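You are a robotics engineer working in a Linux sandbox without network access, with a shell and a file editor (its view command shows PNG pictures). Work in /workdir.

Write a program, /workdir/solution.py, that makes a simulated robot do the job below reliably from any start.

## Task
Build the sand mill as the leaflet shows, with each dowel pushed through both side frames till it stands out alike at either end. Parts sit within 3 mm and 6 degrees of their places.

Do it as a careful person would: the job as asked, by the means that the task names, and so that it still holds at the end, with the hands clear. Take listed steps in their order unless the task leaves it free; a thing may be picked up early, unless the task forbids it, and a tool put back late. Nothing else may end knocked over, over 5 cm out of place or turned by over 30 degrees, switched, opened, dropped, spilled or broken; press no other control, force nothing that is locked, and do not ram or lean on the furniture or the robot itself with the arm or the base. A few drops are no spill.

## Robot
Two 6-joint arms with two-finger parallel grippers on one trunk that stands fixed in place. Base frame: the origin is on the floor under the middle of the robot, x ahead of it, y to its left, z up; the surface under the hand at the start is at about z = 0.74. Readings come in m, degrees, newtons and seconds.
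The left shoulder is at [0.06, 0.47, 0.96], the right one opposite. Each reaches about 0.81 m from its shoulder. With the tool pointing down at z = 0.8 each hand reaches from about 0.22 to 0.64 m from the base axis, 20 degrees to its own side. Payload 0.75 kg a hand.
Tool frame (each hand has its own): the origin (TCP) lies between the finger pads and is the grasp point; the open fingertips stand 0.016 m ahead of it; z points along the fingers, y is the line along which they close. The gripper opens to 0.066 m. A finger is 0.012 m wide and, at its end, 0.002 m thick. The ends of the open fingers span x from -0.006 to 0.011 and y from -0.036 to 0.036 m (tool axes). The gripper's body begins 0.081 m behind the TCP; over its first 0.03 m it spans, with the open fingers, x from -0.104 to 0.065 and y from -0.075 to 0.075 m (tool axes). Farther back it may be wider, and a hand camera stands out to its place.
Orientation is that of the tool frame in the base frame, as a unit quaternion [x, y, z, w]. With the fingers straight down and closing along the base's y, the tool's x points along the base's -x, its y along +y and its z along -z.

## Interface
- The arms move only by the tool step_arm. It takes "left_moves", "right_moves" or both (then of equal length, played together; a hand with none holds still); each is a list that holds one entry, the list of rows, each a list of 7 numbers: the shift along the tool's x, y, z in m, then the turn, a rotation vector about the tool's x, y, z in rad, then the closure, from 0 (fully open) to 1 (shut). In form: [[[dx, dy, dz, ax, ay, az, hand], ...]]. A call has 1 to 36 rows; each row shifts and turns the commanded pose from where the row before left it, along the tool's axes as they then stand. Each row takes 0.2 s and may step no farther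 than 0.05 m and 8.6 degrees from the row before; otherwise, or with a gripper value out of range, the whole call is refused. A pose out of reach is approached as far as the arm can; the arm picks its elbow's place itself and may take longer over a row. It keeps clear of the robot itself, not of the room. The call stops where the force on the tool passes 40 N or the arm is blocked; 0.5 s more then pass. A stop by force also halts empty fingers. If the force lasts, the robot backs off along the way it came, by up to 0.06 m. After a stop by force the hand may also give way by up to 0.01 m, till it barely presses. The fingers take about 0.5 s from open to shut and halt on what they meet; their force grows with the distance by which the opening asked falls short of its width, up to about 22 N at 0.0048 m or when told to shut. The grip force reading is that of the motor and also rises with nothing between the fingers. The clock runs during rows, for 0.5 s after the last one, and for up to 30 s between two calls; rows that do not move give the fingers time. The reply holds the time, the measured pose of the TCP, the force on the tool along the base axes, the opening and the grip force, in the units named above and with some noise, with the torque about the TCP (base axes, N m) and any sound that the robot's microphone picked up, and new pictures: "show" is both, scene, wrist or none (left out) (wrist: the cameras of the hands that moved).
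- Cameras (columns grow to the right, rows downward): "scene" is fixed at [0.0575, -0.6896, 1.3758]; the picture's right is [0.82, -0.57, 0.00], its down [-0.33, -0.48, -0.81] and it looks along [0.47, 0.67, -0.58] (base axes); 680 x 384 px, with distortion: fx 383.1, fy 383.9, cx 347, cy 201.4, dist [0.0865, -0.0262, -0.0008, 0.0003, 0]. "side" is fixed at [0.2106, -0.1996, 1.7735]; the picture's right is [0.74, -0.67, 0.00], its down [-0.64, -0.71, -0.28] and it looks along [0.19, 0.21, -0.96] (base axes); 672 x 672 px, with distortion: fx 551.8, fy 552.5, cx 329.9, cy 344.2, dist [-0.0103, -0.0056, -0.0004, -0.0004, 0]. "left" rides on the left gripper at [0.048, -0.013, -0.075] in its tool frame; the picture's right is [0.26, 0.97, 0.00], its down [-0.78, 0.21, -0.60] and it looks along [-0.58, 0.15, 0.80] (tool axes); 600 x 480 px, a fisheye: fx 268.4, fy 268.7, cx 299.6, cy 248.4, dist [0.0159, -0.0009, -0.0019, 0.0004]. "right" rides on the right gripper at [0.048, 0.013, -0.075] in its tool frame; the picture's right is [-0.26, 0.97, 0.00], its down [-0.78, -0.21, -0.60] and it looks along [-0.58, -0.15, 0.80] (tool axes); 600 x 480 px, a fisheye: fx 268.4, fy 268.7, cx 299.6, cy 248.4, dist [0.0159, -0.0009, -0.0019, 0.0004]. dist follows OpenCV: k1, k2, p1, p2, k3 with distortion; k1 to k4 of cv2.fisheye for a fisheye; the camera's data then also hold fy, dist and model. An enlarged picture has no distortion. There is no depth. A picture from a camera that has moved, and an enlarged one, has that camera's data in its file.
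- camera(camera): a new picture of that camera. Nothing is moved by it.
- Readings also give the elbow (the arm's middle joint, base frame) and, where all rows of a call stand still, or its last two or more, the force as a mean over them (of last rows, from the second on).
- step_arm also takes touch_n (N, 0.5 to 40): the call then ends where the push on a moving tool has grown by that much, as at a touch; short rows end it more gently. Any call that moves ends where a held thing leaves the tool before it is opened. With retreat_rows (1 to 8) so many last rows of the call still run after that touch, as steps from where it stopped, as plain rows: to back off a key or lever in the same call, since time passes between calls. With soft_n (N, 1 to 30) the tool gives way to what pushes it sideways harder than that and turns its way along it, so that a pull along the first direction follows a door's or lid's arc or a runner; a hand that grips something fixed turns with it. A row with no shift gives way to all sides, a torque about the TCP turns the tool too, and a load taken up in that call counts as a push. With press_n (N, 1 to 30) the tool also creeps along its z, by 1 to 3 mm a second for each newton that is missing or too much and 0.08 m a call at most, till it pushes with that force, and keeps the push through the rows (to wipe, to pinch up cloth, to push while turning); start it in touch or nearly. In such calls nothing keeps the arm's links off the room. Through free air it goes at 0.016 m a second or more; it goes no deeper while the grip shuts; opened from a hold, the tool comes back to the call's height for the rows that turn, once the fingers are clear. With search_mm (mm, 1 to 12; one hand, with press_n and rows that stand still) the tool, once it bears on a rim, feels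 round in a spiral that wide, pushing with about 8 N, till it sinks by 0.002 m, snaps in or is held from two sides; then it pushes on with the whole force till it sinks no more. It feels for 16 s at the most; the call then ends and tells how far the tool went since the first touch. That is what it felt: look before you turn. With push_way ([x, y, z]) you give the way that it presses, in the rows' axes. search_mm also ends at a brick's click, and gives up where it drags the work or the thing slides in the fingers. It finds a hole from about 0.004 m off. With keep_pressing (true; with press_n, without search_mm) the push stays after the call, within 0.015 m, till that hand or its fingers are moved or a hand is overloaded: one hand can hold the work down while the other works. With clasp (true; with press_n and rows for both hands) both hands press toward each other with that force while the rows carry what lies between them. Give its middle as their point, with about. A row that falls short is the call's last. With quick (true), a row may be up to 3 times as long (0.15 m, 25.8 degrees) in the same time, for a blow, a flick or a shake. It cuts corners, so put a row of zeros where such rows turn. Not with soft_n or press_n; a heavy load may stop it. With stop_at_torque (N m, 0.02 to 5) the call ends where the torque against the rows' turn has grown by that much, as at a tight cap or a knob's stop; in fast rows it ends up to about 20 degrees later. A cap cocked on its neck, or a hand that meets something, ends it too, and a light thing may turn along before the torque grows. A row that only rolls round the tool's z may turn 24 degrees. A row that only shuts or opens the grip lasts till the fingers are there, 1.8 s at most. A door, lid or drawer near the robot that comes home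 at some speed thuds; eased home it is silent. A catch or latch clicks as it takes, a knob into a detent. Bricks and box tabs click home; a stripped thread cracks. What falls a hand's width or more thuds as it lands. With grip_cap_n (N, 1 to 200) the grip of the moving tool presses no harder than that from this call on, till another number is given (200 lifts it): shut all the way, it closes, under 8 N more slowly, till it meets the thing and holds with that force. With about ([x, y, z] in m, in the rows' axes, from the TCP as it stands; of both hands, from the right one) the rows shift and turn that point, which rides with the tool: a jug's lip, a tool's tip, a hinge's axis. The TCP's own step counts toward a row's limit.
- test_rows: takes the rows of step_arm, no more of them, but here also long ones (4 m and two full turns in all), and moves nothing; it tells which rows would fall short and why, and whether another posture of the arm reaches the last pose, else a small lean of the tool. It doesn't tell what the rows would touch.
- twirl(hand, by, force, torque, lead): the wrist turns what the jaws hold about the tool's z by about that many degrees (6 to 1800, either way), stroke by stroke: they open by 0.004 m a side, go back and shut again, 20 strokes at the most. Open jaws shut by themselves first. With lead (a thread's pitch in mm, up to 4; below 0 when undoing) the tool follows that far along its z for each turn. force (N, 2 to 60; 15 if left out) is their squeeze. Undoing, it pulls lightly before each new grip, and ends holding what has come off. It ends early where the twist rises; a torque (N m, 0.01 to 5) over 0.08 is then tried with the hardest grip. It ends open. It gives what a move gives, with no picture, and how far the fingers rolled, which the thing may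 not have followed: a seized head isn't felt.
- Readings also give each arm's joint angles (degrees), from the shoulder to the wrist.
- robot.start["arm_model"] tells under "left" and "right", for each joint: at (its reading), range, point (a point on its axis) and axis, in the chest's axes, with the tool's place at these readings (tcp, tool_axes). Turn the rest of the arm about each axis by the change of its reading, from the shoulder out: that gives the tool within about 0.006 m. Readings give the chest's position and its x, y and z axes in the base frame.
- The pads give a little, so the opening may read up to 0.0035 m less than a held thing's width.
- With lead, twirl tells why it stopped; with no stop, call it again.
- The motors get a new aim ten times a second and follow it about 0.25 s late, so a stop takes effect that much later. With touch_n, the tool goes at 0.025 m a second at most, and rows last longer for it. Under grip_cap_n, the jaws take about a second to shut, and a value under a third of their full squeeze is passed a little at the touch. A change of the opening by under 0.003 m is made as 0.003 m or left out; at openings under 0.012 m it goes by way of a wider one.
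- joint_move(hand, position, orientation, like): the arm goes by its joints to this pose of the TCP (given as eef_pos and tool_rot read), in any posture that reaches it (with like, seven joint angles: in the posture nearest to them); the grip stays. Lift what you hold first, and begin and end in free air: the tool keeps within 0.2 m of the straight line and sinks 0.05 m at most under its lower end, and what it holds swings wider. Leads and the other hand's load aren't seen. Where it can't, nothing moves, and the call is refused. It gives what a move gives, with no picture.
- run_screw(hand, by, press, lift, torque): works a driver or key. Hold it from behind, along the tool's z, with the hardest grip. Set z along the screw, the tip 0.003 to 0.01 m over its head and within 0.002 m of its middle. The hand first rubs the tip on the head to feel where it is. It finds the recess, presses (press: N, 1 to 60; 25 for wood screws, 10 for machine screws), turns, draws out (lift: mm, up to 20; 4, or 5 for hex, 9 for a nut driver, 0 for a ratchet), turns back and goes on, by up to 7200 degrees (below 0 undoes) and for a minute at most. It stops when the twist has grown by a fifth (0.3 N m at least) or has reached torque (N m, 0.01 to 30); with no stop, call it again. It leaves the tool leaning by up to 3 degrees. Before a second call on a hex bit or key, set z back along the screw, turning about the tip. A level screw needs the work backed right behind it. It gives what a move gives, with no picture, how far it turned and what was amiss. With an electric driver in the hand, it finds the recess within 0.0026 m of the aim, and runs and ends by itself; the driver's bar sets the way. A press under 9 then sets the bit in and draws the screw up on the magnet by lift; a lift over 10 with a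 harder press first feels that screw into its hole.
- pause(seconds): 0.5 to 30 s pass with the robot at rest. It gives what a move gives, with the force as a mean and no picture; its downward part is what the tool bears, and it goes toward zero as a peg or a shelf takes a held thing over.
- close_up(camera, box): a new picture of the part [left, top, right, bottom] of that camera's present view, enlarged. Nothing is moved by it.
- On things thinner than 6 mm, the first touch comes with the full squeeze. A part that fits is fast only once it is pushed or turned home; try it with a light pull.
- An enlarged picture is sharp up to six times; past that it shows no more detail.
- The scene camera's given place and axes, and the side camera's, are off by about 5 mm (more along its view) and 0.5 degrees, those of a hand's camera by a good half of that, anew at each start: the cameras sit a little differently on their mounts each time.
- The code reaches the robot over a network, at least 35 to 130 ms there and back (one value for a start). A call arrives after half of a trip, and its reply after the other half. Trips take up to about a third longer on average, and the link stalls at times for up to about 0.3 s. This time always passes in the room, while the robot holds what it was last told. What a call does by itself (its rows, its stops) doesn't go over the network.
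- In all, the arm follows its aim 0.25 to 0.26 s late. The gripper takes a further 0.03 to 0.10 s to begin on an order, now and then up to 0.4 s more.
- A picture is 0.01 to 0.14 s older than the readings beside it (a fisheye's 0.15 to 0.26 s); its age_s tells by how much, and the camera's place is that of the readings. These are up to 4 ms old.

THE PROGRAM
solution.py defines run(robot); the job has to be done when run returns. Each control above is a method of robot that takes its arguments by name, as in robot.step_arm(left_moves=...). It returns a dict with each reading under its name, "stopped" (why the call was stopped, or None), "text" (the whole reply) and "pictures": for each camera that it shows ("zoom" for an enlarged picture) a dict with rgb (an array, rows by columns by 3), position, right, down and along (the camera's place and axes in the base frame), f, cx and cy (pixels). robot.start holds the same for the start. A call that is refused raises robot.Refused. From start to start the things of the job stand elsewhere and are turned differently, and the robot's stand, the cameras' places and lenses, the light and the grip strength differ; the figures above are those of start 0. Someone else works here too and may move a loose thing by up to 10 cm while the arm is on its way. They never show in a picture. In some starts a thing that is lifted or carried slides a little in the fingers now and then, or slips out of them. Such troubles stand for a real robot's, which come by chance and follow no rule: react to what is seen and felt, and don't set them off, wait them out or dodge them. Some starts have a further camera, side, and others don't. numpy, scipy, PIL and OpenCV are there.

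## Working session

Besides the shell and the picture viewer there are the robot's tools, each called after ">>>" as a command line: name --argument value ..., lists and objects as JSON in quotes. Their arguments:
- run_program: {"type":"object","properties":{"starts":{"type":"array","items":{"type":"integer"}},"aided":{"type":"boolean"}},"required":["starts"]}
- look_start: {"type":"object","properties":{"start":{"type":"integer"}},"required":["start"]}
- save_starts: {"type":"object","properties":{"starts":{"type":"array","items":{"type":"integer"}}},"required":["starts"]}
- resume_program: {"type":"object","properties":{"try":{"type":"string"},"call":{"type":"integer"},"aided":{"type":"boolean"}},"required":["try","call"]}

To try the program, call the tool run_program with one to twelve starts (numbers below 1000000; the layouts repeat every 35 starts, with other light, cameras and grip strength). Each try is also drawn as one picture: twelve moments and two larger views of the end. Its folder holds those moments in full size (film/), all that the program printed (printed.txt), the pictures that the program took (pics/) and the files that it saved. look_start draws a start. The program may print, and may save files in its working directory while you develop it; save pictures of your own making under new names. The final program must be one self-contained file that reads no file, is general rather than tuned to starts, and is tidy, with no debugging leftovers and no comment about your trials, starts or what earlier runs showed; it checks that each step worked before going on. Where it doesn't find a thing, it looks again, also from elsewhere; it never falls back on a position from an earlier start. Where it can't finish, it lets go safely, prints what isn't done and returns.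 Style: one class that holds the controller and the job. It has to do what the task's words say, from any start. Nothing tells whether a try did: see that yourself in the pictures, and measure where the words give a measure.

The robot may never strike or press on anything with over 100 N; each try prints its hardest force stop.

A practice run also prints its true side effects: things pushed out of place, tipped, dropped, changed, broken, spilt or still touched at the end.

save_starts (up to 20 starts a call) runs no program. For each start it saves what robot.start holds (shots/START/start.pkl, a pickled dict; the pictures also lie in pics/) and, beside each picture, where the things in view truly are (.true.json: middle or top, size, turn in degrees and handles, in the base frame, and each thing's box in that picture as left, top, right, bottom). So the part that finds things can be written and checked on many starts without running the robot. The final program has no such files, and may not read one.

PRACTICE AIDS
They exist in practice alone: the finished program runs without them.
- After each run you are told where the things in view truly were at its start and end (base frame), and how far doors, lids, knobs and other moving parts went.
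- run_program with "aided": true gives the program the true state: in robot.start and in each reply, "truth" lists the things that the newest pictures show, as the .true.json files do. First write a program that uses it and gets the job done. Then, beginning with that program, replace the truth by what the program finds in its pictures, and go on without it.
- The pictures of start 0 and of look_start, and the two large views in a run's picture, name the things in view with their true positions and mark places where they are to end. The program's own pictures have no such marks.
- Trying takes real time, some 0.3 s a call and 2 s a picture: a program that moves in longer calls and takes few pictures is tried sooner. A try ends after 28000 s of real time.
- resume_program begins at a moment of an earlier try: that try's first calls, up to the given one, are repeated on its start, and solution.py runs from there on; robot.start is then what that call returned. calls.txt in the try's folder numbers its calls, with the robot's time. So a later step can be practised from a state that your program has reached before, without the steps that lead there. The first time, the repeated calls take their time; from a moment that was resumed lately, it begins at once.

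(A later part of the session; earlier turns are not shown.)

```bash
cd /workdir && ls -la . src dev tmp runs | head -120
```

```text
.:
total 52
drwxr-xr-x  9 agent agent 4096 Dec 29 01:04 .
drwxr-xr-x 22 root  root  4096 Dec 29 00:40 ..
drwxr-xr-x  3 agent agent 4096 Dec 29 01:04 dev
drwxr-xr-x  2 agent agent 4096 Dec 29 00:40 pics
drwxr-xr-x 10 agent agent 4096 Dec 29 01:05 runs
drwxr-xr-x 45 agent agent 4096 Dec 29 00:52 shots
-rw-r--r--  1 agent agent 1392 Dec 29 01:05 solution.py
drwxr-xr-x  2 agent agent 4096 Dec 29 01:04 src
drwxr-xr-x  3 agent agent 4096 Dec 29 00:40 start0
drwxr-xr-x  2 agent agent 4096 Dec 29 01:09 tmp
-rw-r--r--  1 agent agent 1617 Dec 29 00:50 tools_layout.py
-rw-r--r--  1 agent agent  807 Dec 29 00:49 tools_overview.py

dev:
total 32
drwxr-xr-x 3 agent agent 4096 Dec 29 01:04 .
drwxr-xr-x 9 agent agent 4096 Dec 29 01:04 ..
drwxr-xr-x 2 agent agent 4096 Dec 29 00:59 __pycache__
-rw-r--r-- 1 agent agent  987 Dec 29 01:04 fit0.py
-rw-r--r-- 1 agent agent 5451 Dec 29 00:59 kin.py
-rw-r--r-- 1 agent agent  973 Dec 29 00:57 mont.py
-rw-r--r-- 1 agent agent  905 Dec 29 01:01 ortho.py

runs:
total 40
drwxr-xr-x 10 agent agent 4096 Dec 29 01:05 .
drwxr-xr-x  9 agent agent 4096 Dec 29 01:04 ..
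drwxr-xr-x  4 agent agent 4096 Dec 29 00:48 003_start0
drwxr-xr-x  4 agent agent 4096 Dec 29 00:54 005_start0
drwxr-xr-x  4 agent agent 4096 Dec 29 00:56 006_start1
drwxr-xr-x  4 agent agent 4096 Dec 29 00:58 007_start1
drwxr-xr-x  4 agent agent 4096 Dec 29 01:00 008_start1
drwxr-xr-x  4 agent agent 4096 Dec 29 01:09 009_start0
drwxr-xr-x  4 agent agent 4096 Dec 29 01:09 009_start19
drwxr-xr-x  4 agent agent 4096 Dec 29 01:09 009_start7

src:
total 36
drwxr-xr-x 2 agent agent  4096 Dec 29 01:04 .
drwxr-xr-x 9 agent agent  4096 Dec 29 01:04 ..
-rw-r--r-- 1 agent agent  1790 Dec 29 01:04 a_head.py
-rw-r--r-- 1 agent agent  9626 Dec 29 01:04 b_shapes.py
-rw-r--r-- 1 agent agent 11668 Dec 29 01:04 c_vision.py

tmp:
total 17976
drwxr-xr-x 2 agent agent    4096 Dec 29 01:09 .
drwxr-xr-x 9 agent agent    4096 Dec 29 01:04 ..
-rw-r--r-- 1 agent agent  705035 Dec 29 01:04 R.pkl
-rw-r--r-- 1 agent agent 2519791 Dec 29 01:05 a.png
-rw-r--r-- 1 agent agent    1443 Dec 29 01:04 f1.py
-rw-r--r-- 1 agent agent    1154 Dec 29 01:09 k1.py
-rw-r--r-- 1 agent agent  834830 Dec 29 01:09 kin.pkl
-rw-r--r-- 1 agent agent     779 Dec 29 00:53 kin0.py
-rw-r--r-- 1 agent agent  463912 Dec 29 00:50 layouts.png
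-rw-r--r-- 1 agent agent 3877770 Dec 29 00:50 leaflet.png
-rw-r--r-- 1 agent agent     835 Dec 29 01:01 o1.py
-rw-r--r-- 1 agent agent     369 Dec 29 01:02 o2.py
-rw-r--r-- 1 agent agent     494 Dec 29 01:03 o3.py
-rw-r--r-- 1 agent agent     351 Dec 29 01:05 o4.py
-rw-r--r-- 1 agent agent   44858 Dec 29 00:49 overview.txt
-rw-r--r-- 1 agent agent     828 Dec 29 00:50 rect.py
-rw-r--r-- 1 agent agent 3463341 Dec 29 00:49 scenes0.png
-rw-r--r-- 1 agent agent 3352006 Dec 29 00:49 scenes1.png
-rw-r--r-- 1 agent agent 3088069 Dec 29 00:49 scenes2.png
```

```bash
cd /workdir && cat src/a_head.py src/b_shapes.py src/c_vision.py
```

```text
import cv2
import numpy as np
from scipy.spatial import ConvexHull
from scipy.spatial.transform import Rotation

cv2.setNumThreads(1)
MM = 1e-3
DEG = np.pi / 180


# ---------------------------------------------------------------- rigid motions

def rx(angle):
    c, s = np.cos(angle), np.sin(angle)
    return np.array([[1, 0, 0], [0, c, -s], [0, s, c]])


def ry(angle):
    c, s = np.cos(angle), np.sin(angle)
    return np.array([[c, 0, s], [0, 1, 0], [-s, 0, c]])


def rz(angle):
    c, s = np.cos(angle), np.sin(angle)
    return np.array([[c, -s, 0], [s, c, 0], [0, 0, 1]])


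def pose(place=(0, 0, 0), turn=np.eye(3)):
    T = np.eye(4)
    T[:3, :3], T[:3, 3] = turn, place
    return T


def shift(x=0, y=0, z=0):
    """A pure shift, given in millimetres."""
    return pose((x * MM, y * MM, z * MM))


def inv(T):
    return pose(-T[:3, 3] @ T[:3, :3], T[:3, :3].T)


def apply(T, points):
    return np.asarray(points) @ T[:3, :3].T + T[:3, 3]


def exp(step):
    """The pose of a six-vector of shift and rotation vector."""
    return pose(step[:3], cv2.Rodrigues(np.array(step[3:], float))[0])


def log(T):
    return np.r_[T[:3, 3], Rotation.from_matrix(T[:3, :3]).as_rotvec()]


def adjoint(T):
    """Maps a small motion given in T's own axes to the axes that T is given in."""
    A = np.zeros((6, 6))
    A[:3, :3] = A[3:, 3:] = T[:3, :3]
    A[:3, 3:] = np.cross(T[:3, 3], T[:3, :3].T).T
    return A


def unit(v):
    return v / np.maximum(np.linalg.norm(v, axis=-1, keepdims=True), 1e-12)


def yaw_of(T):
    return np.arctan2(T[1, 0], T[0, 0])


def spread(mm, degrees):
    """A six-by-six covariance from deviations of place and turn (one value or three each)."""
    return np.diag(np.r_[np.broadcast_to(mm, 3) * MM, np.broadcast_to(degrees, 3) * DEG] ** 2)


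# ---------------------------------------------------------------- shapes of the parts
# Drawn in millimetres. A shape has samples of its edges (place, direction, and for each of the
# two faces that meet there its normal, width and material), cones for outlines that depend on
# the view, and convex solids for hiding and for clearance.

TABLE, TEAL, WOOD, BROWN, BLUE, YELLOW, RED, ORANGE, GREEN, WHITE, BEECH, DARK = range(12)
X, Y, Z = np.eye(3)
UPRIGHT = pose(turn=rx(90 * DEG))


def edge_rows(points, along, face_a, face_b):
    columns = [points, along]
    for normal, width, material in (face_a, face_b):
        columns += [normal, [width], [material]]
    return np.hstack([np.broadcast_to(c, (len(points), np.shape(c)[-1])) for c in columns])


def straight_edge(a, b, face_a, face_b, gap=3.0):
    a, b = np.array(a, float), np.array(b, float)
    count = max(1, round(np.linalg.norm(b - a) / gap))
    share = (np.arange(count)[:, None] + 1) / (count + 1)
    return edge_rows(a + share * (b - a), unit(b - a), face_a, face_b)


def round_edge(centre, radius, face_a, face_b, count=24):
    """A circle about z; each face's normal is given as (outward, upward)."""
    angle = (np.arange(count) + 0.5) * 2 * np.pi / count
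    out = np.c_[np.cos(angle), np.sin(angle), 0 * angle]
    faces = [(unit(out * n[0] + Z * n[1]), w, m) for n, w, m in (face_a, face_b)]
    return edge_rows(centre + radius * out, np.cross(Z, out), *faces)


def cut_edges(path, levels, depth, face, side, width=10, gap=3.0):
    """Edges of a flat part along a path that has the material on its left; levels: (z, facing)."""
    rows = []
    for a, b in zip(path, path[1:]):
        out = unit(np.array([b[1] - a[1], a[0] - b[0], 0.0]))
        for z, facing in levels:
            rows.append(straight_edge((*a, z), (*b, z), (Z * facing, width, face), (out, depth, side), gap))
    return rows


def outline(x0, x1, y0, y1, radius=0):
    if not radius:
        return [(x0, y0), (x1, y0), (x1, y1), (x0, y1), (x0, y0)]
    corners = [(x1 - radius, y0 + radius), (x1 - radius, y1 - radius),
               (x0 + radius, y1 - radius), (x0 + radius, y0 + radius)]
    path = [(x + radius * np.cos(a), y + radius * np.sin(a))
            for k, (x, y) in enumerate(corners) for a in (90 * k + np.arange(-90, 1, 30)) * DEG]
    return path + path[:1]


def window(x0, x1, y0, y1):
    return outline(x0, x1, y0, y1)[::-1]


def block(x0, x1, y0, y1, z0, z1):
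    return np.array([(x, y, z) for x in (x0, x1) for y in (y0, y1) for z in (z0, z1)], float)


def turned(*profile, sides=12):
    return np.array([(r * np.cos(a), r * np.sin(a), z)
                     for r, z in profile for a in np.arange(sides) * 2 * np.pi / sides])


def solid(corners):
    """A convex body in metres, as its corners, its planes and a ball around it."""
    planes = np.unique(ConvexHull(corners).equations.round(7), axis=0)
    middle = (corners.min(0) + corners.max(0)) / 2
    return {"corners": corners, "planes": planes, "middle": middle,
            "radius": np.linalg.norm(corners - middle, axis=1).max()}


def shape(rows, solids, cones=(), stand=np.eye(4)):
    edges = np.vstack(rows) if rows else np.zeros((0, 16))
    for first in (0, 3, 6, 11):
        edges[:, first:first + 3] = edges[:, first:first + 3] @ stand[:3, :3].T
    edges[:, [0, 1, 2, 9, 14]] *= MM
    return {"edges": edges, "cones": cones, "stand": stand,
            "solids": [solid(apply(stand, s) * MM) for s in solids]}


def base_shape():
    rim = outline(-102, 102, -56, 56, 10)
    rows = cut_edges(rim, [(0, 1)], 18, TEAL, BROWN, gap=5) + cut_edges(rim, [(-18, -1)], 18, WOOD, BROWN, gap=10)
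    rows += cut_edges(window(-54.6, 54.6, -19.6, 19.6), [(0, 1)], 12, TEAL, BROWN, gap=4)
    for x in (-74, 74):
        for y in (-25, 25):
            rows += cut_edges(window(x - 12.2, x + 12.2, y - 3.2, y + 3.2), [(0, 1)], 6, TEAL, BROWN)
    walls = [(-100, 100, 19.6, 55), (-100, 100, -55, -19.6), (54.6, 101, -50, 50), (-101, -54.6, -50, 50)]
    return shape(rows, [block(*w, -18, 0) for w in walls] + [block(-55, 55, -20, 20, -18, -12)])


def tray_shape():
    rim = outline(-54, 54, -19, 19)
    rows = cut_edges(rim, [(27, 1)], 27, WHITE, WHITE, width=2.5) + cut_edges(rim, [(0, -1)], 27, WHITE, WHITE)
    rows += cut_edges(window(-51.5, 51.5, -16.5, 16.5), [(27, 1)], 24, WHITE, WHITE, width=2.5, gap=5)
    rows += [straight_edge((x, y, 0), (x, y, 27), (X * np.sign(x), 30, WHITE), (Y * np.sign(y), 30, WHITE))
             for x, y in rim[:4]]
    walls = [(-54, 54, 16.5, 19), (-54, 54, -19, -16.5), (51.5, 54, -19, 19), (-54, -51.5, -19, 19)]
    return shape(rows, [block(*w, 0, 27) for w in walls] + [block(-54, 54, -19, 19, 0, 2.5)])


def frame_shape():
    paths = [[(-86, 161), (-86, 140), (-90, 140), (-90, 0), (-86, 0), (-86, -6)],
             [(-62, -6), (-62, 0), (62, 0), (62, -6)],
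             [(86, -6), (86, 0), (90, 0), (90, 140), (86, 140), (86, 161)],
             [(62, 161), (62, 140), (58, 140), (58, 67), (0, 67), (0, 107), (-58, 107),
              (-58, 140), (-62, 140), (-62, 161)],
             window(-58, 58, 16, 36), window(-58, -13, 49, 77)]
    rows = [r for path in paths for r in cut_edges(path, [(3, 1), (-3, -1)], 6, WOOD, BROWN, gap=4)]
    solids = [block(-58, 58, 0, 16, -3, 3), block(-58, 58, 36, 49, -3, 3), block(-13, 58, 49, 67, -3, 3),
              block(-13, 0, 67, 77, -3, 3), block(-58, 0, 77, 107, -3, 3)]
    for x, height in HOLES.values():
        rows += [round_edge((x, height, 3 * s), 5.3, ((0, s), 6, WOOD), ((-1, 0), 6, BROWN), 16) for s in (1, -1)]
    for x in (-74, 74):
        solids += [block(x - 16, x + 16, 0, 140, -3, 3),
                   np.vstack([block(x - 12, x + 12, -6, 161, -3, 3), block(x - 9, x + 9, -11, 167, -1, 1)])]
        for end, up in ((167, 1), (-11, -1)):
            rows += [straight_edge((x - 9, end, s), (x + 9, end, s), (unit(Z * 3 * s + Y * up), 6, WOOD),
                                   (Y * up, 2, WOOD)) for s in (1, -1)]
    return shape(rows, solids, stand=UPRIGHT)


def deck_shape():
    pad = outline(54, 94, -36, 36, 6)
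    half = [(54, -27)] + pad[12:16] + pad[:12] + [(54, 27), (-54, 27)]
    rows = []
    for s in (1, -1):
        path = [(s * x, s * y) for x, y in half]
        rows += cut_edges(path, [(6, 1)], 6, BLUE, BROWN, gap=4) + cut_edges(path, [(0, -1)], 6, WOOD, BROWN, gap=8)
        for y in (-25, 25):
            rows += cut_edges(window(74 * s - 12.3, 74 * s + 12.3, y - 3.3, y + 3.3), [(6, 1)], 6, BLUE, BROWN, 7)
    rows.append(round_edge((-14, 0, 6), 17.3, ((0, 1), 9, BLUE), ((-1, 0), 6, BROWN), 32))
    return shape(rows, [block(-55, 55, -27, 27, 0, 6), block(55, 93, -35, 35, 0, 6), block(-93, -55, -35, 35, 0, 6)])


def turned_shape(profile, rims, material, solids, stand=np.eye(4), rows=()):
    """A part turned about z. The profile (radius, height) runs up its outside and down its inside."""
    faces = [((z1 - z0, r0 - r1), np.hypot(r1 - r0, z1 - z0), material)
             for (r0, z0), (r1, z1) in zip(profile, profile[1:])]
    rows = list(rows) + [round_edge((0, 0, profile[k][1]), profile[k][0], faces[k - 1], faces[k],
                                    max(16, int(1.6 * profile[k][0]))) for k in rims]
    cones = [(*a, *b, material) for a, b in zip(profile, profile[1:]) if b[1] > a[1] + 2]
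    return shape(rows, solids, cones, stand)


def dowel_shape():
    profile = [(0, -48), (3.5, -48), (5, -44), (5, 44), (3.5, 48), (0, 48)]
    return turned_shape(profile, (1, 4), BEECH, [turned(*profile[1:5], sides=8)], UPRIGHT)


def hopper_shape():
    profile = [(0, 0), (15, 0), (17, 3), (17, 12), (19, 12), (27, 30), (27, 44), (24, 44), (24, 30)]
    return turned_shape(profile, (1, 6, 7), ORANGE, [turned(*profile[1:4]), turned(*profile[4:7], sides=16)])


def sieve_shape():
    profile = [(0, 0), (21.5, 0), (23.5, 3), (23.5, 7), (27, 7), (27, 21), (24, 21), (24, 9)]
    return turned_shape(profile, (1, 4, 5, 6), GREEN, [turned(*profile[1:4]), turned(*profile[4:6], sides=16)])


def wheel_shape(colour):
    rows, solids = [], [turned((9, -20), (9, 20), sides=8)]
    for k in range(8):
        out, across = rz(45 * k * DEG)[:, :2].T
        for s in (1, -1):
            flank, tip = (across * s, 15, colour), (out, 2, colour)
            rows.append(straight_edge(27 * out + s * across - 15 * Z, 27 * out + s * across + 15 * Z, flank, tip, 4))
            rows += [straight_edge(13 * out + s * across + 15 * e * Z, 27 * out + s * across + 15 * e * Z,
                                   flank, (e * Z, 2, colour), 4) for e in (1, -1)]
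        solids.append(block(0, 27, -1, 1, -15, 15) @ rz(45 * k * DEG).T)
    profile = [(5.5, -18), (7, -20), (9, -20), (9, 20), (7, 20), (5.5, 18)]
    wheel = turned_shape(profile, (1, 2, 3, 4), colour, solids[:1] + solids[1:], UPRIGHT, rows)
    wheel["cones"] = ()
    return wheel


def board_shape(length, width, thick, radius, height, side=BROWN):
    rim = outline(-length / 2, length / 2, -width / 2, width / 2, radius)
    rows = cut_edges(rim, [(thick, 1), (0, -1)], thick, WOOD, side, gap=6)
    return shape(rows, [block(1 - length / 2, length / 2 - 1, 1 - width / 2, width / 2 - 1, 0, height)])


HOLES = {"low axle": (25, 55), "high axle": (-25, 95), "low pin": (74, 152), "high pin": (-74, 152)}
SHAPES = {"base": base_shape(), "tray": tray_shape(), "frame": frame_shape(), "deck": deck_shape(),
          "dowel": dowel_shape(), "hopper": hopper_shape(), "sieve": sieve_shape(),
          "yellow": wheel_shape(YELLOW), "red": wheel_shape(RED), "rack": board_shape(196, 96, 18, 8, 18),
          "cradle": board_shape(160, 60, 4, 5, 4)}


# ---------------------------------------------------------------- pictures

# Each material's colour beside the table's: log(red / green), log(blue / green), log(brightness);
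# first the mean, then the deviation.
COLOURS = np.array([
    [0.00, 0.00, -0.10, 0.06, 0.06, 0.35],
    [-0.55, -0.22, -0.20, 0.25, 0.10, 0.35],
    [0.28, -0.55, -0.05, 0.09, 0.16, 0.50],
    [0.42, -0.28, -0.85, 0.16, 0.15, 0.50],
    [-0.22, 0.48, -0.45, 0.20, 0.18, 0.35],
    [0.35, -1.35, -0.20, 0.12, 0.55, 0.45],
    [1.05, -0.05, -0.60, 0.45, 0.20, 0.45],
    [0.72, -0.95, -0.25, 0.25, 0.45, 0.45],
    [-0.65, -0.80, -0.70, 0.35, 0.30, 0.45],
    [0.12, -0.20, 0.10, 0.06, 0.07, 0.35],
    [0.42, -0.68, -0.15, 0.10, 0.18, 0.40],
    [0.12, -0.15, -1.10, 0.10, 0.10, 0.50]])


def tones(rgb):
    """The three colour measures of each pixel."""
    level = np.log(cv2.GaussianBlur(rgb.astype(np.float32), (0, 0), 0.6) + 10)
    return cv2.transform(level, np.float32([[1, -1, 0], [0, -1, 1], [0.3, 0.5, 0.2]]))


def likeness(tone, material):
    """From 0 to 1: how well these colours suit the material."""
    model = COLOURS[material].astype(np.float32)
    off = (tone - model[..., :3]) / model[..., 3:]
    return 1 / (1 + np.einsum("...i,...i", off, off) / 8) ** 2


def project(picture, points):
    """Pixels of points that are given in the camera's axes."""
    x, y, z = np.moveaxis(points, -1, 0)
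    k = picture.get("dist")
    if picture.get("model") == "fisheye":
        side = np.maximum(np.hypot(x, y), 1e-9)
        angle = np.arctan2(side, z)
        scale = angle * np.polyval([*k[::-1], 1], angle ** 2) / side
        x, y = x * scale, y * scale
    else:
        x, y = x / np.maximum(z, 1e-3), y / np.maximum(z, 1e-3)
        if k is not None:
            r2 = np.minimum(x * x + y * y, 2)
            scale = np.polyval([k[4], k[1], k[0], 1], r2)
            x, y = (x * scale + 2 * k[2] * x * y + k[3] * (r2 + 2 * x * x),
                    y * scale + 2 * k[3] * x * y + k[2] * (r2 + 2 * y * y))
    return np.stack([x * picture["f"] + picture["cx"], y * picture.get("fy", picture["f"]) + picture["cy"]], -1)


def rays(picture, pixels):
    """Unit directions, in the camera's axes, through these pixels."""
    flat = (np.asarray(pixels, float) - [picture["cx"], picture["cy"]]) / [picture["f"], picture.get("fy", picture["f"])]
    k = picture.get("dist")
    if picture.get("model") == "fisheye":
        angle = seen = np.linalg.norm(flat, axis=-1, keepdims=True)
        for _ in range(3):
            angle = seen / np.polyval([*k[::-1], 1], angle ** 2)
        return np.concatenate([unit(flat) * np.sin(angle), np.cos(angle)], -1)
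    true = flat
    for _ in range(0 if k is None else 4):
        true = flat / np.polyval([k[4], k[1], k[0], 1], (true ** 2).sum(-1, keepdims=True))
    return unit(np.concatenate([true, np.ones_like(true[..., :1])], -1))


def in_view(picture, points, border=4):
    pixels = project(picture, points)
    size = np.array(picture["rgb"].shape[1::-1])
    ahead = points[..., 2] > 0.4 * np.linalg.norm(points, axis=-1)
    return ahead & (pixels >= border).all(-1) & (pixels < size - border).all(-1)


def hidden(points, bodies):
    """Which points (camera's axes) lie behind one of the bodies: (solids, pose, margin)."""
    behind = np.zeros(len(points), bool)
    ways = unit(points)
    for solids, T, margin in bodies:
        eye = -T[:3, 3] @ T[:3, :3]
        for body in solids:
            middle = apply(T, body["middle"])
            along = ways @ middle
            near = np.flatnonzero((middle @ middle - along ** 2 < (body["radius"] + max(margin, 0)) ** 2) & ~behind)
            if not len(near):
                continue
            normals = body["planes"][:, :3]
            rate = points[near] @ T[:3, :3] @ normals.T
            cross = (margin - body["planes"][:, 3] - normals @ eye) / np.where(rate == 0, 1e-12, rate)
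            enter = np.where(rate < 0, cross, 0).max(1)
            leave = np.where(rate >= 0, cross, 1).min(1)
            behind[near] = enter < np.minimum(leave, 1)
    return behind


def cone_edges(form, eye):
    """Edge samples along the outlines that a turned part shows to an eye (in the part's axes)."""
    stand = form["stand"][:3, :3]
    eye = eye @ stand / MM
    rows = [form["edges"]]
    for r0, z0, r1, z1, material in form["cones"]:
        slope = (r1 - r0) / (z1 - z0)
        cosine = (r0 + slope * (eye[2] - z0)) / max(np.hypot(eye[0], eye[1]), 1e-6)
        for s in (1, -1) if abs(cosine) < 0.98 else ():
            out, across = rz(np.arctan2(eye[1], eye[0]) + s * np.arccos(cosine))[:, :2].T
            normal = unit(out - slope * Z)
            front, back = (stand @ (normal - 0.2 * s * across), 6 * r0 * MM, material), (
                stand @ (normal + 0.2 * s * across), 0, material)
            line = straight_edge(stand @ (r0 * out + z0 * Z), stand @ (r1 * out + z1 * Z), front, back, 2)
            line[:, :3] *= MM
            rows.append(line)
    return np.vstack(rows)


def marks(picture, form, T, bodies, most=500):
    """The edge samples that a part at pose T (camera's axes) shows in a picture."""
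    eye = -T[:3, 3] @ T[:3, :3]
    edges = cone_edges(form, eye)
    sight = eye - edges[:, :3]
    faces = edges[:, 6:].reshape(-1, 2, 5)
    across = unit(np.cross(edges[:, 3:6], sight))
    facing = np.einsum("ijk,ik->ij", faces[..., :3], sight) > 0
    inward = unit(np.einsum("ijk,ijk->ij", faces[..., :3], faces[:, ::-1, :3])[..., None] * faces[..., :3]
                  - faces[:, ::-1, :3])
    reach = np.einsum("ijk,ik->ij", inward, across) * faces[..., 3]
    width = np.abs(reach) * facing * picture["f"] / np.linalg.norm(sight, axis=1)[:, None]
    points = apply(T, edges[:, :3])
    keep = np.flatnonzero((width.max(1) > 2) & in_view(picture, points))
    keep = keep[~hidden(points[keep], [(form["solids"], T, -0.3 * MM), *bodies])]
    if len(keep) < 8:
        return None
    keep = keep[np.linspace(0, len(keep) - 1, min(most, len(keep))).astype(int)]
    edges, faces, points, width = edges[keep], faces[keep], points[keep], width[keep]
    index, first = np.arange(len(keep)), width.argmax(1)
    pixel = project(picture, points)
    rate = np.stack([project(picture, points + 1e-5 * axis) - pixel for axis in T[:3, :3].T], -1) / 1e-5
    along = unit(np.einsum("ijk,ik->ij", rate, edges[:, 3:6]))
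    normal = np.c_[along[:, 1], -along[:, 0]]
    push = np.einsum("ij,ijk->ik", normal, rate)
    away = -np.sign(np.einsum("ij,ij->i", push, inward[keep, first]))[:, None]
    push, other = push * away, width[index, 1 - first]
    return {"point": edges[:, :3], "pixel": pixel, "normal": normal * away,
            "rate": np.c_[push, np.cross(edges[:, :3], push)],
            "inner": faces[index, first, 4].astype(int),
            "outer": np.where(other > 3, faces[index, 1 - first, 4], -1).astype(int),
            "weight": np.where((other > 0.5) & (other < 2.5), 0.4, 1.0)}


def edge_scores(picture, seen, reach):
    """Across each edge sample, pixel by pixel: how much it looks like that edge, and the exact offset."""
    normal = seen["normal"]
    steps = np.arange(-reach - 3, reach + 4)[None, :, None]
    line = seen["pixel"][:, None] + steps * normal[:, None]
    tone = sum(cv2.remap(picture["tone"], (line + k * (normal[:, ::-1] * [1, -1])[:, None]).astype(np.float32),
                         None, cv2.INTER_LINEAR, borderMode=cv2.BORDER_REPLICATE) for k in (-1.5, 0, 1.5)) / 3
    level = np.exp(tone @ np.float32([[0.7, -0.3, -0.3], [-0.2, -0.2, 0.8], [1, 1, 1]]))
    change = np.linalg.norm(level[:, 2:] - level[:, :-2], axis=2)
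    before, here, after = change[:, 1:-3], change[:, 2:-2], change[:, 3:-1]
    peak = (here >= before) & (here > after)
    offset = np.arange(-reach, reach + 1) + peak * (after - before) / np.maximum(2 * (2 * here - before - after), 1e-6)
    row, at = np.nonzero(peak & (here > 0.02))
    inner = likeness((tone[row, at + 1] + tone[row, at]) / 2, seen["inner"][row])
    outside = (tone[row, at + 5] + tone[row, at + 6]) / 2
    outer = np.where(seen["outer"][row] >= 0, likeness(outside, seen["outer"][row]), 0.6)
    contrast = (here[row, at] / np.linalg.norm(level[row, at + 3], axis=1)) ** 2
    score = np.zeros(here.shape, np.float32)
    score[row, at] = contrast / (contrast + 0.06 ** 2) * np.minimum(2 * inner, 1) * np.minimum(0.15 + 1.7 * outer, 1)
    return score, offset


def soften(score, width):
    """Lets each peak reach sideways, falling off over about that many pixels."""
    soft = score.copy()
    for k in range(1, min(int(2 * width) + 1, score.shape[1])):
        fall = np.float32(np.exp(-0.5 * (k / width) ** 2))
        np.maximum(soft[:, k:], score[:, :-k] * fall, out=soft[:, k:])
        np.maximum(soft[:, :-k], score[:, k:] * fall, out=soft[:, :-k])
    return soft


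def best_step(seen, score, root, dice):
    """The small motion, drawn from the spread root @ root.T, that lays most samples on edges."""
    reach = score.shape[1] // 2
    rate = (seen["rate"] @ root).astype(np.float32)
    rows = np.arange(len(rate)) * score.shape[1]
    mean, scatter = np.zeros(6), 1.3 * np.eye(6)
    for count in (900, 400, 300, 300):
        tries = mean + dice.standard_normal((count, 6)) @ scatter.T
        tries[0] = mean
        width = np.clip(0.2 * np.linalg.norm(rate @ scatter, axis=1).mean(), 1.0, 6.0)
        at = np.clip(np.rint(tries.astype(np.float32) @ rate.T) + reach, 0, 2 * reach).astype(np.int32)
        merit = soften(score, width).ravel()[at + rows].mean(1) - 0.002 * (tries ** 2).sum(1)
        elite = tries[np.argsort(-merit)[:16]]
        mean = elite[0]
        scatter = np.linalg.cholesky(0.5 * np.cov(elite.T) + 0.04 * scatter @ scatter.T)
    return root @ mean


def fit(picture, form, T, doubt, bodies=(), rounds=3):
    """Lays a part onto a picture, from a guess T (camera's axes) with covariance doubt (part's axes).

    Gives the pose, the share of edge samples that were found, their number, and what the edges alone
    say about a small motion from that pose (information matrix and vector)."""
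    dice = np.random.default_rng(0)
    guess, prior = T, np.linalg.inv(doubt)
    root = np.linalg.cholesky(doubt)
    for turn in range(rounds):
        seen = marks(picture, form, T, bodies, 250 if turn < rounds - 1 else 600)
        if seen is None:
            return None
        sway = np.linalg.norm(seen["rate"] @ root, axis=1)
        reach = int(np.clip(3 * np.percentile(sway, 80) + 3, 5, 110))
        score, offset = edge_scores(picture, seen, reach)
        step = best_step(seen, score, root, dice) if reach > 6 else np.zeros(6)
        rate, index, drift = seen["rate"], np.arange(len(score)), log(inv(guess) @ T)
        for width in (2.5, 1.8, 1.3, 1.0, 0.8, 0.7):
            miss = offset - (rate @ step)[:, None]
            pull = score * np.exp(-0.5 * np.minimum((miss / width) ** 2, 50))
            at = pull.argmax(1)
            weight = pull[index, at] * seen["weight"]
            weight = weight / (0.5 ** 2 * max(1, weight.sum() / 40))
            matrix, vector = (rate.T * weight) @ rate, (rate.T * weight) @ offset[index, at]
            step = np.linalg.solve(matrix + prior, vector - prior @ drift)
        T = T @ exp(step)
        root = np.linalg.cholesky(np.linalg.inv(prior + matrix * 0.003 * 20 ** turn))
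    found = score[index, at] * (np.abs(offset[index, at] - rate @ step) < 1.2)
    return {"pose": T, "share": np.average(found, weights=seen["weight"]), "count": len(found),
            "matrix": matrix, "vector": vector - matrix @ step, "seen": seen, "found": found,
            "miss": offset[index, at] - rate @ step}
```

```bash
cd /workdir && cat dev/kin.py dev/fit0.py tmp/k1.py; cat solution.py; cat tools_layout.py
```

```text
import numpy as np, pickle
from scipy.spatial.transform import Rotation as Rot
np.set_printoptions(precision=4,suppress=True,linewidth=200)
D=np.radians
SH={'left':np.array([.06,.47,.96]),'right':np.array([.06,-.47,.96])}
SG={'left':np.array([-1,1,1,-1,1,-1.]),'right':np.ones(6)}
LO=D([-175,-104,2,-175,-105,-175]);HI=D([175,70,178,175,126,175])
def rx(a): c,s=np.cos(a),np.sin(a);return np.array([[1,0,0],[0,c,-s],[0,s,c]])
def ry(a): c,s=np.cos(a),np.sin(a);return np.array([[c,0,s],[0,1,0],[-s,0,c]])
def rz(a): c,s=np.cos(a),np.sin(a);return np.array([[c,-s,0],[s,c,0],[0,0,1]])
def pose(p=(0,0,0),R=np.eye(3)):
    T=np.eye(4);T[:3,:3]=R;T[:3,3]=p;return T
def inv(T): return pose(-T[:3,:3].T@T[:3,3],T[:3,:3].T)
def rv(R): return Rot.from_matrix(R).as_rotvec()
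def ex(v): return Rot.from_rotvec(v).as_matrix()
def chain(h,q):
    R1=rz(q[0]);R2=R1@ry(q[1]);R3=R2@ry(q[2]);R4=R3@rz(q[3]);R5=R4@ry(q[4]);R6=R5@rz(q[5])
    s=SH[h];e=s+R2@[.05955,0,.3];w=e+R3[:,2]*.3;t=w+R6[:,2]*.1997
    return np.array([s,s,e,w,w,w]),np.array([R1[:,2],R2[:,1],R3[:,1],R4[:,2],R5[:,1],R6[:,2]]),pose(t,R6)
def fk(h,q): return chain(h,q)[2]
def jac(h,q):
    P,A,T=chain(h,q);return np.vstack([np.cross(A,T[:3,3]-P).T,A.T])
def ik(h,T,near=None,check=True):
    w=T[:3,3]-T[:3,2]*.1997-SH[h]
    q0=np.arctan2(w[1],w[0]);r=np.hypot(w[0],w[1]);d=np.hypot(r,w[2]);L=np.hypot(.05955,.3);b=np.arctan2(.05955,.3)
    c=(d*d-L*L-.09)/(2*L*.3)
    if abs(c)>1: return None
    g=np.arccos(c);q2=g+b;q1=np.arctan2(r,w[2])-np.arctan2(.3*np.sin(g),L+.3*np.cos(g))-b
    M=(rz(q0)@ry(q1+q2)).T@T[:3,:3]
    sols=[]
    for sg in(1,-1):
        q=np.array([q0,q1,q2,np.arctan2(sg*M[1,2],sg*M[0,2]),sg*np.arccos(np.clip(M[2,2],-1,1)),np.arctan2(sg*M[2,1],-sg*M[2,0])])
        if not check or (np.all(q>=LO) and np.all(q<=HI)): sols.append(q)
    if not sols: return None
    if near is None: return sols[0]
    return min(sols,key=lambda q:np.abs(q-near).sum())
def read_q(r,h): return D(np.delete(r[h+'_joint angles'],2))*SG[h]
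def read_T(r,h): return pose(r[h+'_eef_pos'],Rot.from_quat(r[h+'_tool_rot']).as_matrix())
def cam_T(p): 
    R=np.array([p['right'],p['down'],p['along']]).T;return pose(p['position'],Rot.from_matrix(R).as_matrix())
def cam_mount(h):
    s=1 if h=='left' else -1
    R=np.array([[.26*s,.97,0],[-.78,.21*s,-.6],[-.58,.15*s,.8]]).T
    return pose([.048,-.013*s,-.075],Rot.from_matrix(R).as_matrix())
DOWN=np.diag([-1.,1,-1])
class Arm:
    def __init__(s,robot):
        s.robot=robot;s.r=robot.start
        s.cmd={h:read_T(s.r,h) for h in SH};s.grip={h:0. if s.r[h+'_opening']>.065 else 1. for h in SH};s.log=[]
    def q(s,h): return read_q(s.r,h)
    def T(s,h): return read_T(s.r,h)
    def send(s,h,Ts,grips=None,**k):
        for i in range(0,len(Ts),36):
            rows=[]
            for j,T in enumerate(Ts[i:i+36]):
                d=inv(s.cmd[h])@T;s.cmd[h]=T
                if grips is not None: s.grip[h]=grips[i+j]
                rows.append([*map(float,d[:3,3]),*map(float,rv(d[:3,:3])),float(s.grip[h])])
            s.r=s.robot.step_arm(**{h+'_moves':[rows]},**k)
            if s.r['stopped']: print('STOP',s.r['stopped']);break
        return s.r
    def line(s,h,T,v=.03,w=7,hold=0,**k):
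        A=s.cmd[h];r=rv(A[:3,:3].T@T[:3,:3]);n=int(max(1,np.ceil(np.linalg.norm(T[:3,3]-A[:3,3])/v),np.ceil(np.linalg.norm(r)/D(w))))
        return s.send(h,[pose(A[:3,3]+(T[:3,3]-A[:3,3])*f,A[:3,:3]@ex(r*f)) for f in np.arange(1,n+1)/n]+[T]*hold,**k)
    def joints(s,h,T,hold=0,**k):
        a=ik(h,s.cmd[h],s.q(h),False);b=ik(h,T,a)
        n=1
        while True:
            Ts=[fk(h,a+(b-a)*f) for f in np.arange(n+1)/n]
            ds=[inv(x)@y for x,y in zip(Ts,Ts[1:])]
            if max(np.linalg.norm(d[:3,3]) for d in ds)<.035 and max(np.linalg.norm(rv(d[:3,:3])) for d in ds)<D(8) and np.abs(b-a).max()/n<D(9): break
            n+=1
        return s.send(h,Ts[1:]+[T]*hold,**k)
    def jaw(s,h,g,n=1,**k): return s.send(h,[s.cmd[h]]*n,[g]*n,**k)
    def snap(s,cam,box=None,tag=''):
        r=s.robot.camera(camera=cam) if box is None else s.robot.close_up(camera=cam,box=[int(b) for b in box])
        p=dict(list(r['pictures'].values())[0]);p.update(cam=cam,tag=tag,read={k:v for k,v in s.r.items() if k not in('pictures','text')},cmd=dict(s.cmd))
        s.log.append(p);return p
    def save(s,n='log.pkl'): pickle.dump(s.log,open(n,'wb'))
def project(p,X,T=None):
    import cv2
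    T=cam_T(p) if T is None else T
    c=(np.atleast_2d(X)-T[:3,3])@T[:3,:3]
    k=p.get('dist');m=p.get('model')
    if m=='fisheye':
        r=np.hypot(c[:,0],c[:,1]);th=np.arctan2(r,c[:,2]);t2=th*th
        xy=c[:,:2]*(th*(1+t2*(k[0]+t2*(k[1]+t2*(k[2]+t2*k[3]))))/np.maximum(r,1e-9))[:,None]
    else:
        xy=c[:,:2]/c[:,2:]
        if m=='radial':
            x,y=xy.T;r2=x*x+y*y;g=1+r2*(k[0]+r2*(k[1]+r2*k[4]))
            xy=np.c_[x*g+2*k[2]*x*y+k[3]*(r2+2*x*x),y*g+k[2]*(r2+2*y*y)+2*k[3]*x*y]
    return xy*[p['f'],p.get('fy',p['f'])]+[p['cx'],p['cy']]
def box_of(p,X,half,T=None):
    u=np.clip(project(p,X,T)[0],half,np.array(p["rgb"].shape[1::-1])-half);return [u[0]-half,u[1]-half,u[0]+half,u[1]+half]
def tool(az,tilt,roll=0):
    """fingers lean toward azimuth az by tilt; roll 0: camera side up/forward"""
    return rz(D(az))@ry(-D(tilt))@np.diag([1.,-1,-1])@rz(D(roll))
def view_pose(h,X,dist,R):
    ray=np.array([-.1,0,1.]);ray/=np.linalg.norm(ray)
    return pose(np.array(X)-R@(cam_mount(h)[:3,3]+ray*dist),R)
import sys;sys.path.insert(0,'/workdir/dev')
import pickle
exec(open('/workdir/src/a_head.py').read());exec(open('/workdir/src/b_shapes.py').read());exec(open('/workdir/src/c_vision.py').read())
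np.set_printoptions(precision=4,suppress=True,linewidth=200)
def cam_T(p): return pose(p['position'],Rotation.from_matrix(np.array([p['right'],p['down'],p['along']]).T).as_matrix())
def draw(pic,items,scale=2,crop=True):
    im=cv2.resize(pic['rgb'][:,:,::-1],None,fx=scale,fy=scale,interpolation=cv2.INTER_CUBIC);al=[]
    for sh,T,hide in items:
        m=marks(pic,sh,T,hide,10000)
        if m is None: continue
        for u,n in zip(m['pixel'],m['normal']):
            c=(u+.5)*scale-.5;t=np.array([-n[1],n[0]])*2
            cv2.line(im,tuple(((c-t)*16).astype(int)),tuple(((c+t)*16).astype(int)),(255,0,255),1,cv2.LINE_AA,4);al.append(c)
    if crop and al:
        a=np.maximum(np.min(al,0)-30,0).astype(int);b=(np.max(al,0)+30).astype(int);im=im[a[1]:b[1],a[0]:b[0]]
    return im
import sys;sys.path.insert(0,'/workdir/dev')
from fit0 import *
import kin
def prep(p):
    p['tone']=tones(p['rgb'])
    hsv=p['rgb'].astype(float);m=(hsv[...,2]>hsv[...,0]*.93)&(hsv[...,2]<hsv[...,0]*1.5)&(hsv[...,1]>80)&(hsv[...,1]<hsv[...,2]*1.02)
    p['tone']-=np.median(p['tone'][m],0)
out={}
for s in (0,7,19):
    L=pickle.load(open(f'runs/009_start{s}/log.pkl','rb'));B=L[0]['B']
    W=pose(np.array(B['centre'])+[0,0,.009],rz(B['yaw']*DEG));D=[]
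    for p in L:
        prep(p)
        T=inv(cam_T(p))@W;A=adjoint(inv(T));C=A@spread(7,3)@A.T+spread(1,1)
        r=fit(p,SHAPES['base'],T,C,rounds=4)
        if r is None: continue
        h=p['cam'];Tc=W@inv(r['pose'])
        if h in kin.SH:
            M=kin.cam_mount(h);Tr=cam_T(p)@inv(M);Tt=Tc@inv(M)
            e=log(inv(Tr)@Tt)
            if s==0: print(h,'%.2f'%r['share'],np.round(np.degrees(kin.read_q(p['read'],h))),np.round(e*[1e3,1e3,1e3,57.3,57.3,57.3],1))
        D.append(dict(h=h,Tcb=r['pose'],H=r['matrix'],share=r['share'],read=p['read'],Tread=cam_T(p),cmd=p['cmd'],W=W))
    out[s]=D;print(s,np.round([d['share'] for d in D],2))
pickle.dump(out,open('tmp/kin.pkl','wb'))
import sys;sys.path.insert(0,'/workdir/dev')
from kin import *
def run(robot):
    a=Arm(robot);P=robot.start['pictures']
    B=[t for t in robot.start['truth'] if t['name']=='mill base'][0] if isinstance(robot.start['truth'],list) else None
    print(B);X=np.array(B['centre'])+[0,0,.009]
    rng=np.random.default_rng(0)
    pts=np.array([[0,.04,.016],[0,-.04,.016],[.066,0,-.08],[-.104,0,-.09],[-.104,0,-.13],[0,.08,-.08],[0,-.08,-.08],[0,0,-.2]])
    def ok(h,q):
        T=fk(h,q);W=pts@T[:3,:3].T+T[:3,3]
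        return W[:,2].min()>.83 and not np.any((W[:,1]>.17)&(W[:,2]<.97)) and W[:,0].max()<.62 and not np.any((W[:,0]<.26)&(W[:,2]<.93))
    for h,o in(('right','left'),('left','right')):
        a.joints(o,pose([.25,.42 if o=='left' else -.42,1.1],DOWN))
        n=0
        while n<32:
            R=tool(rng.uniform(-180,180),rng.uniform(0,65),rng.uniform(-180,180))
            T=view_pose(h,X+rng.uniform(-.03,.03,3)*[1,1,0],rng.uniform(.2,.3),R)
            q0=ik(h,a.cmd[h],a.q(h),False);q=ik(h,T,q0)
            if q is None or q[4]<.2 or np.any(q>HI-.05) or np.any(q<LO+.05): continue
            if not all(ok(h,q0+(q-q0)*f) for f in np.linspace(0,1,20)[2:]): continue
            a.joints(h,T,hold=2);a.snap(h,tag='base');n+=1
            if a.r['stopped']: break
        for c in('side','scene'): a.snap(c,box_of(P[c],X,70),tag='base')
    a.log[0]['B']=B
    a.save()
import json,glob,pickle,numpy as np,cv2
def things(s):
    th={}
    for f in glob.glob(f'shots/{s}/pics/*.true.json'):
        for t in json.load(open(f))['things']:
            th.setdefault((t['name'],tuple(t['centre'])),t)
    return list(th.values())
if __name__=='__main__':
    col={'mill base':(130,130,0),'catch tray':(120,120,120),'side frame':(0,80,160),'paddle wheel':(0,0,255),'dowel':(0,140,220),'top deck':(255,0,0),'sand hopper':(0,120,255),'sand sieve':(0,160,0)}
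    W=np.full((5*250,7*270,3),255,np.uint8)
    names=set()
    for s in range(35):
        ox,oy=(s%7)*270,(s//7)*250
        def P(x,y): return (int(ox+135-y*230),int(oy+235-x*260))
        cv2.rectangle(W,(ox,oy),(ox+269,oy+249),(0,0,0),1)
        cv2.putText(W,str(s),(ox+5,oy+15),0,0.5,(0,0,0))
        for y in(.47,-.47): cv2.circle(W,P(.06,y),4,(0,0,0),-1)
        for t in things(s):
            names.add((t['name'],tuple(t['size'])))
            a=np.radians(t['yaw']);R=np.array([[np.cos(a),-np.sin(a)],[np.sin(a),np.cos(a)]])
            pts=[np.array(t['centre'][:2])+R@np.array([i*t['size'][0]/2,j*t['size'][1]/2]) for i,j in((1,1),(1,-1),(-1,-1),(-1,1))]
            cv2.polylines(W,[np.array([P(*p) for p in pts])],True,col.get(t['name'],(170,170,200)),2 if t['name']=='mill base' else 1,cv2.LINE_AA)
    cv2.imwrite('tmp/layouts.png',W)
    print(names)
    for s in range(35):
        print(s,[(t['centre'],t['yaw']) for t in things(s) if t['name']=='mill base'],[(t['centre'],t['yaw'],t['tilt']) for t in things(s) if t['name']=='paddle wheel'],[(t['centre'],t['yaw']) for t in things(s) if t['name']=='side frame'])
```

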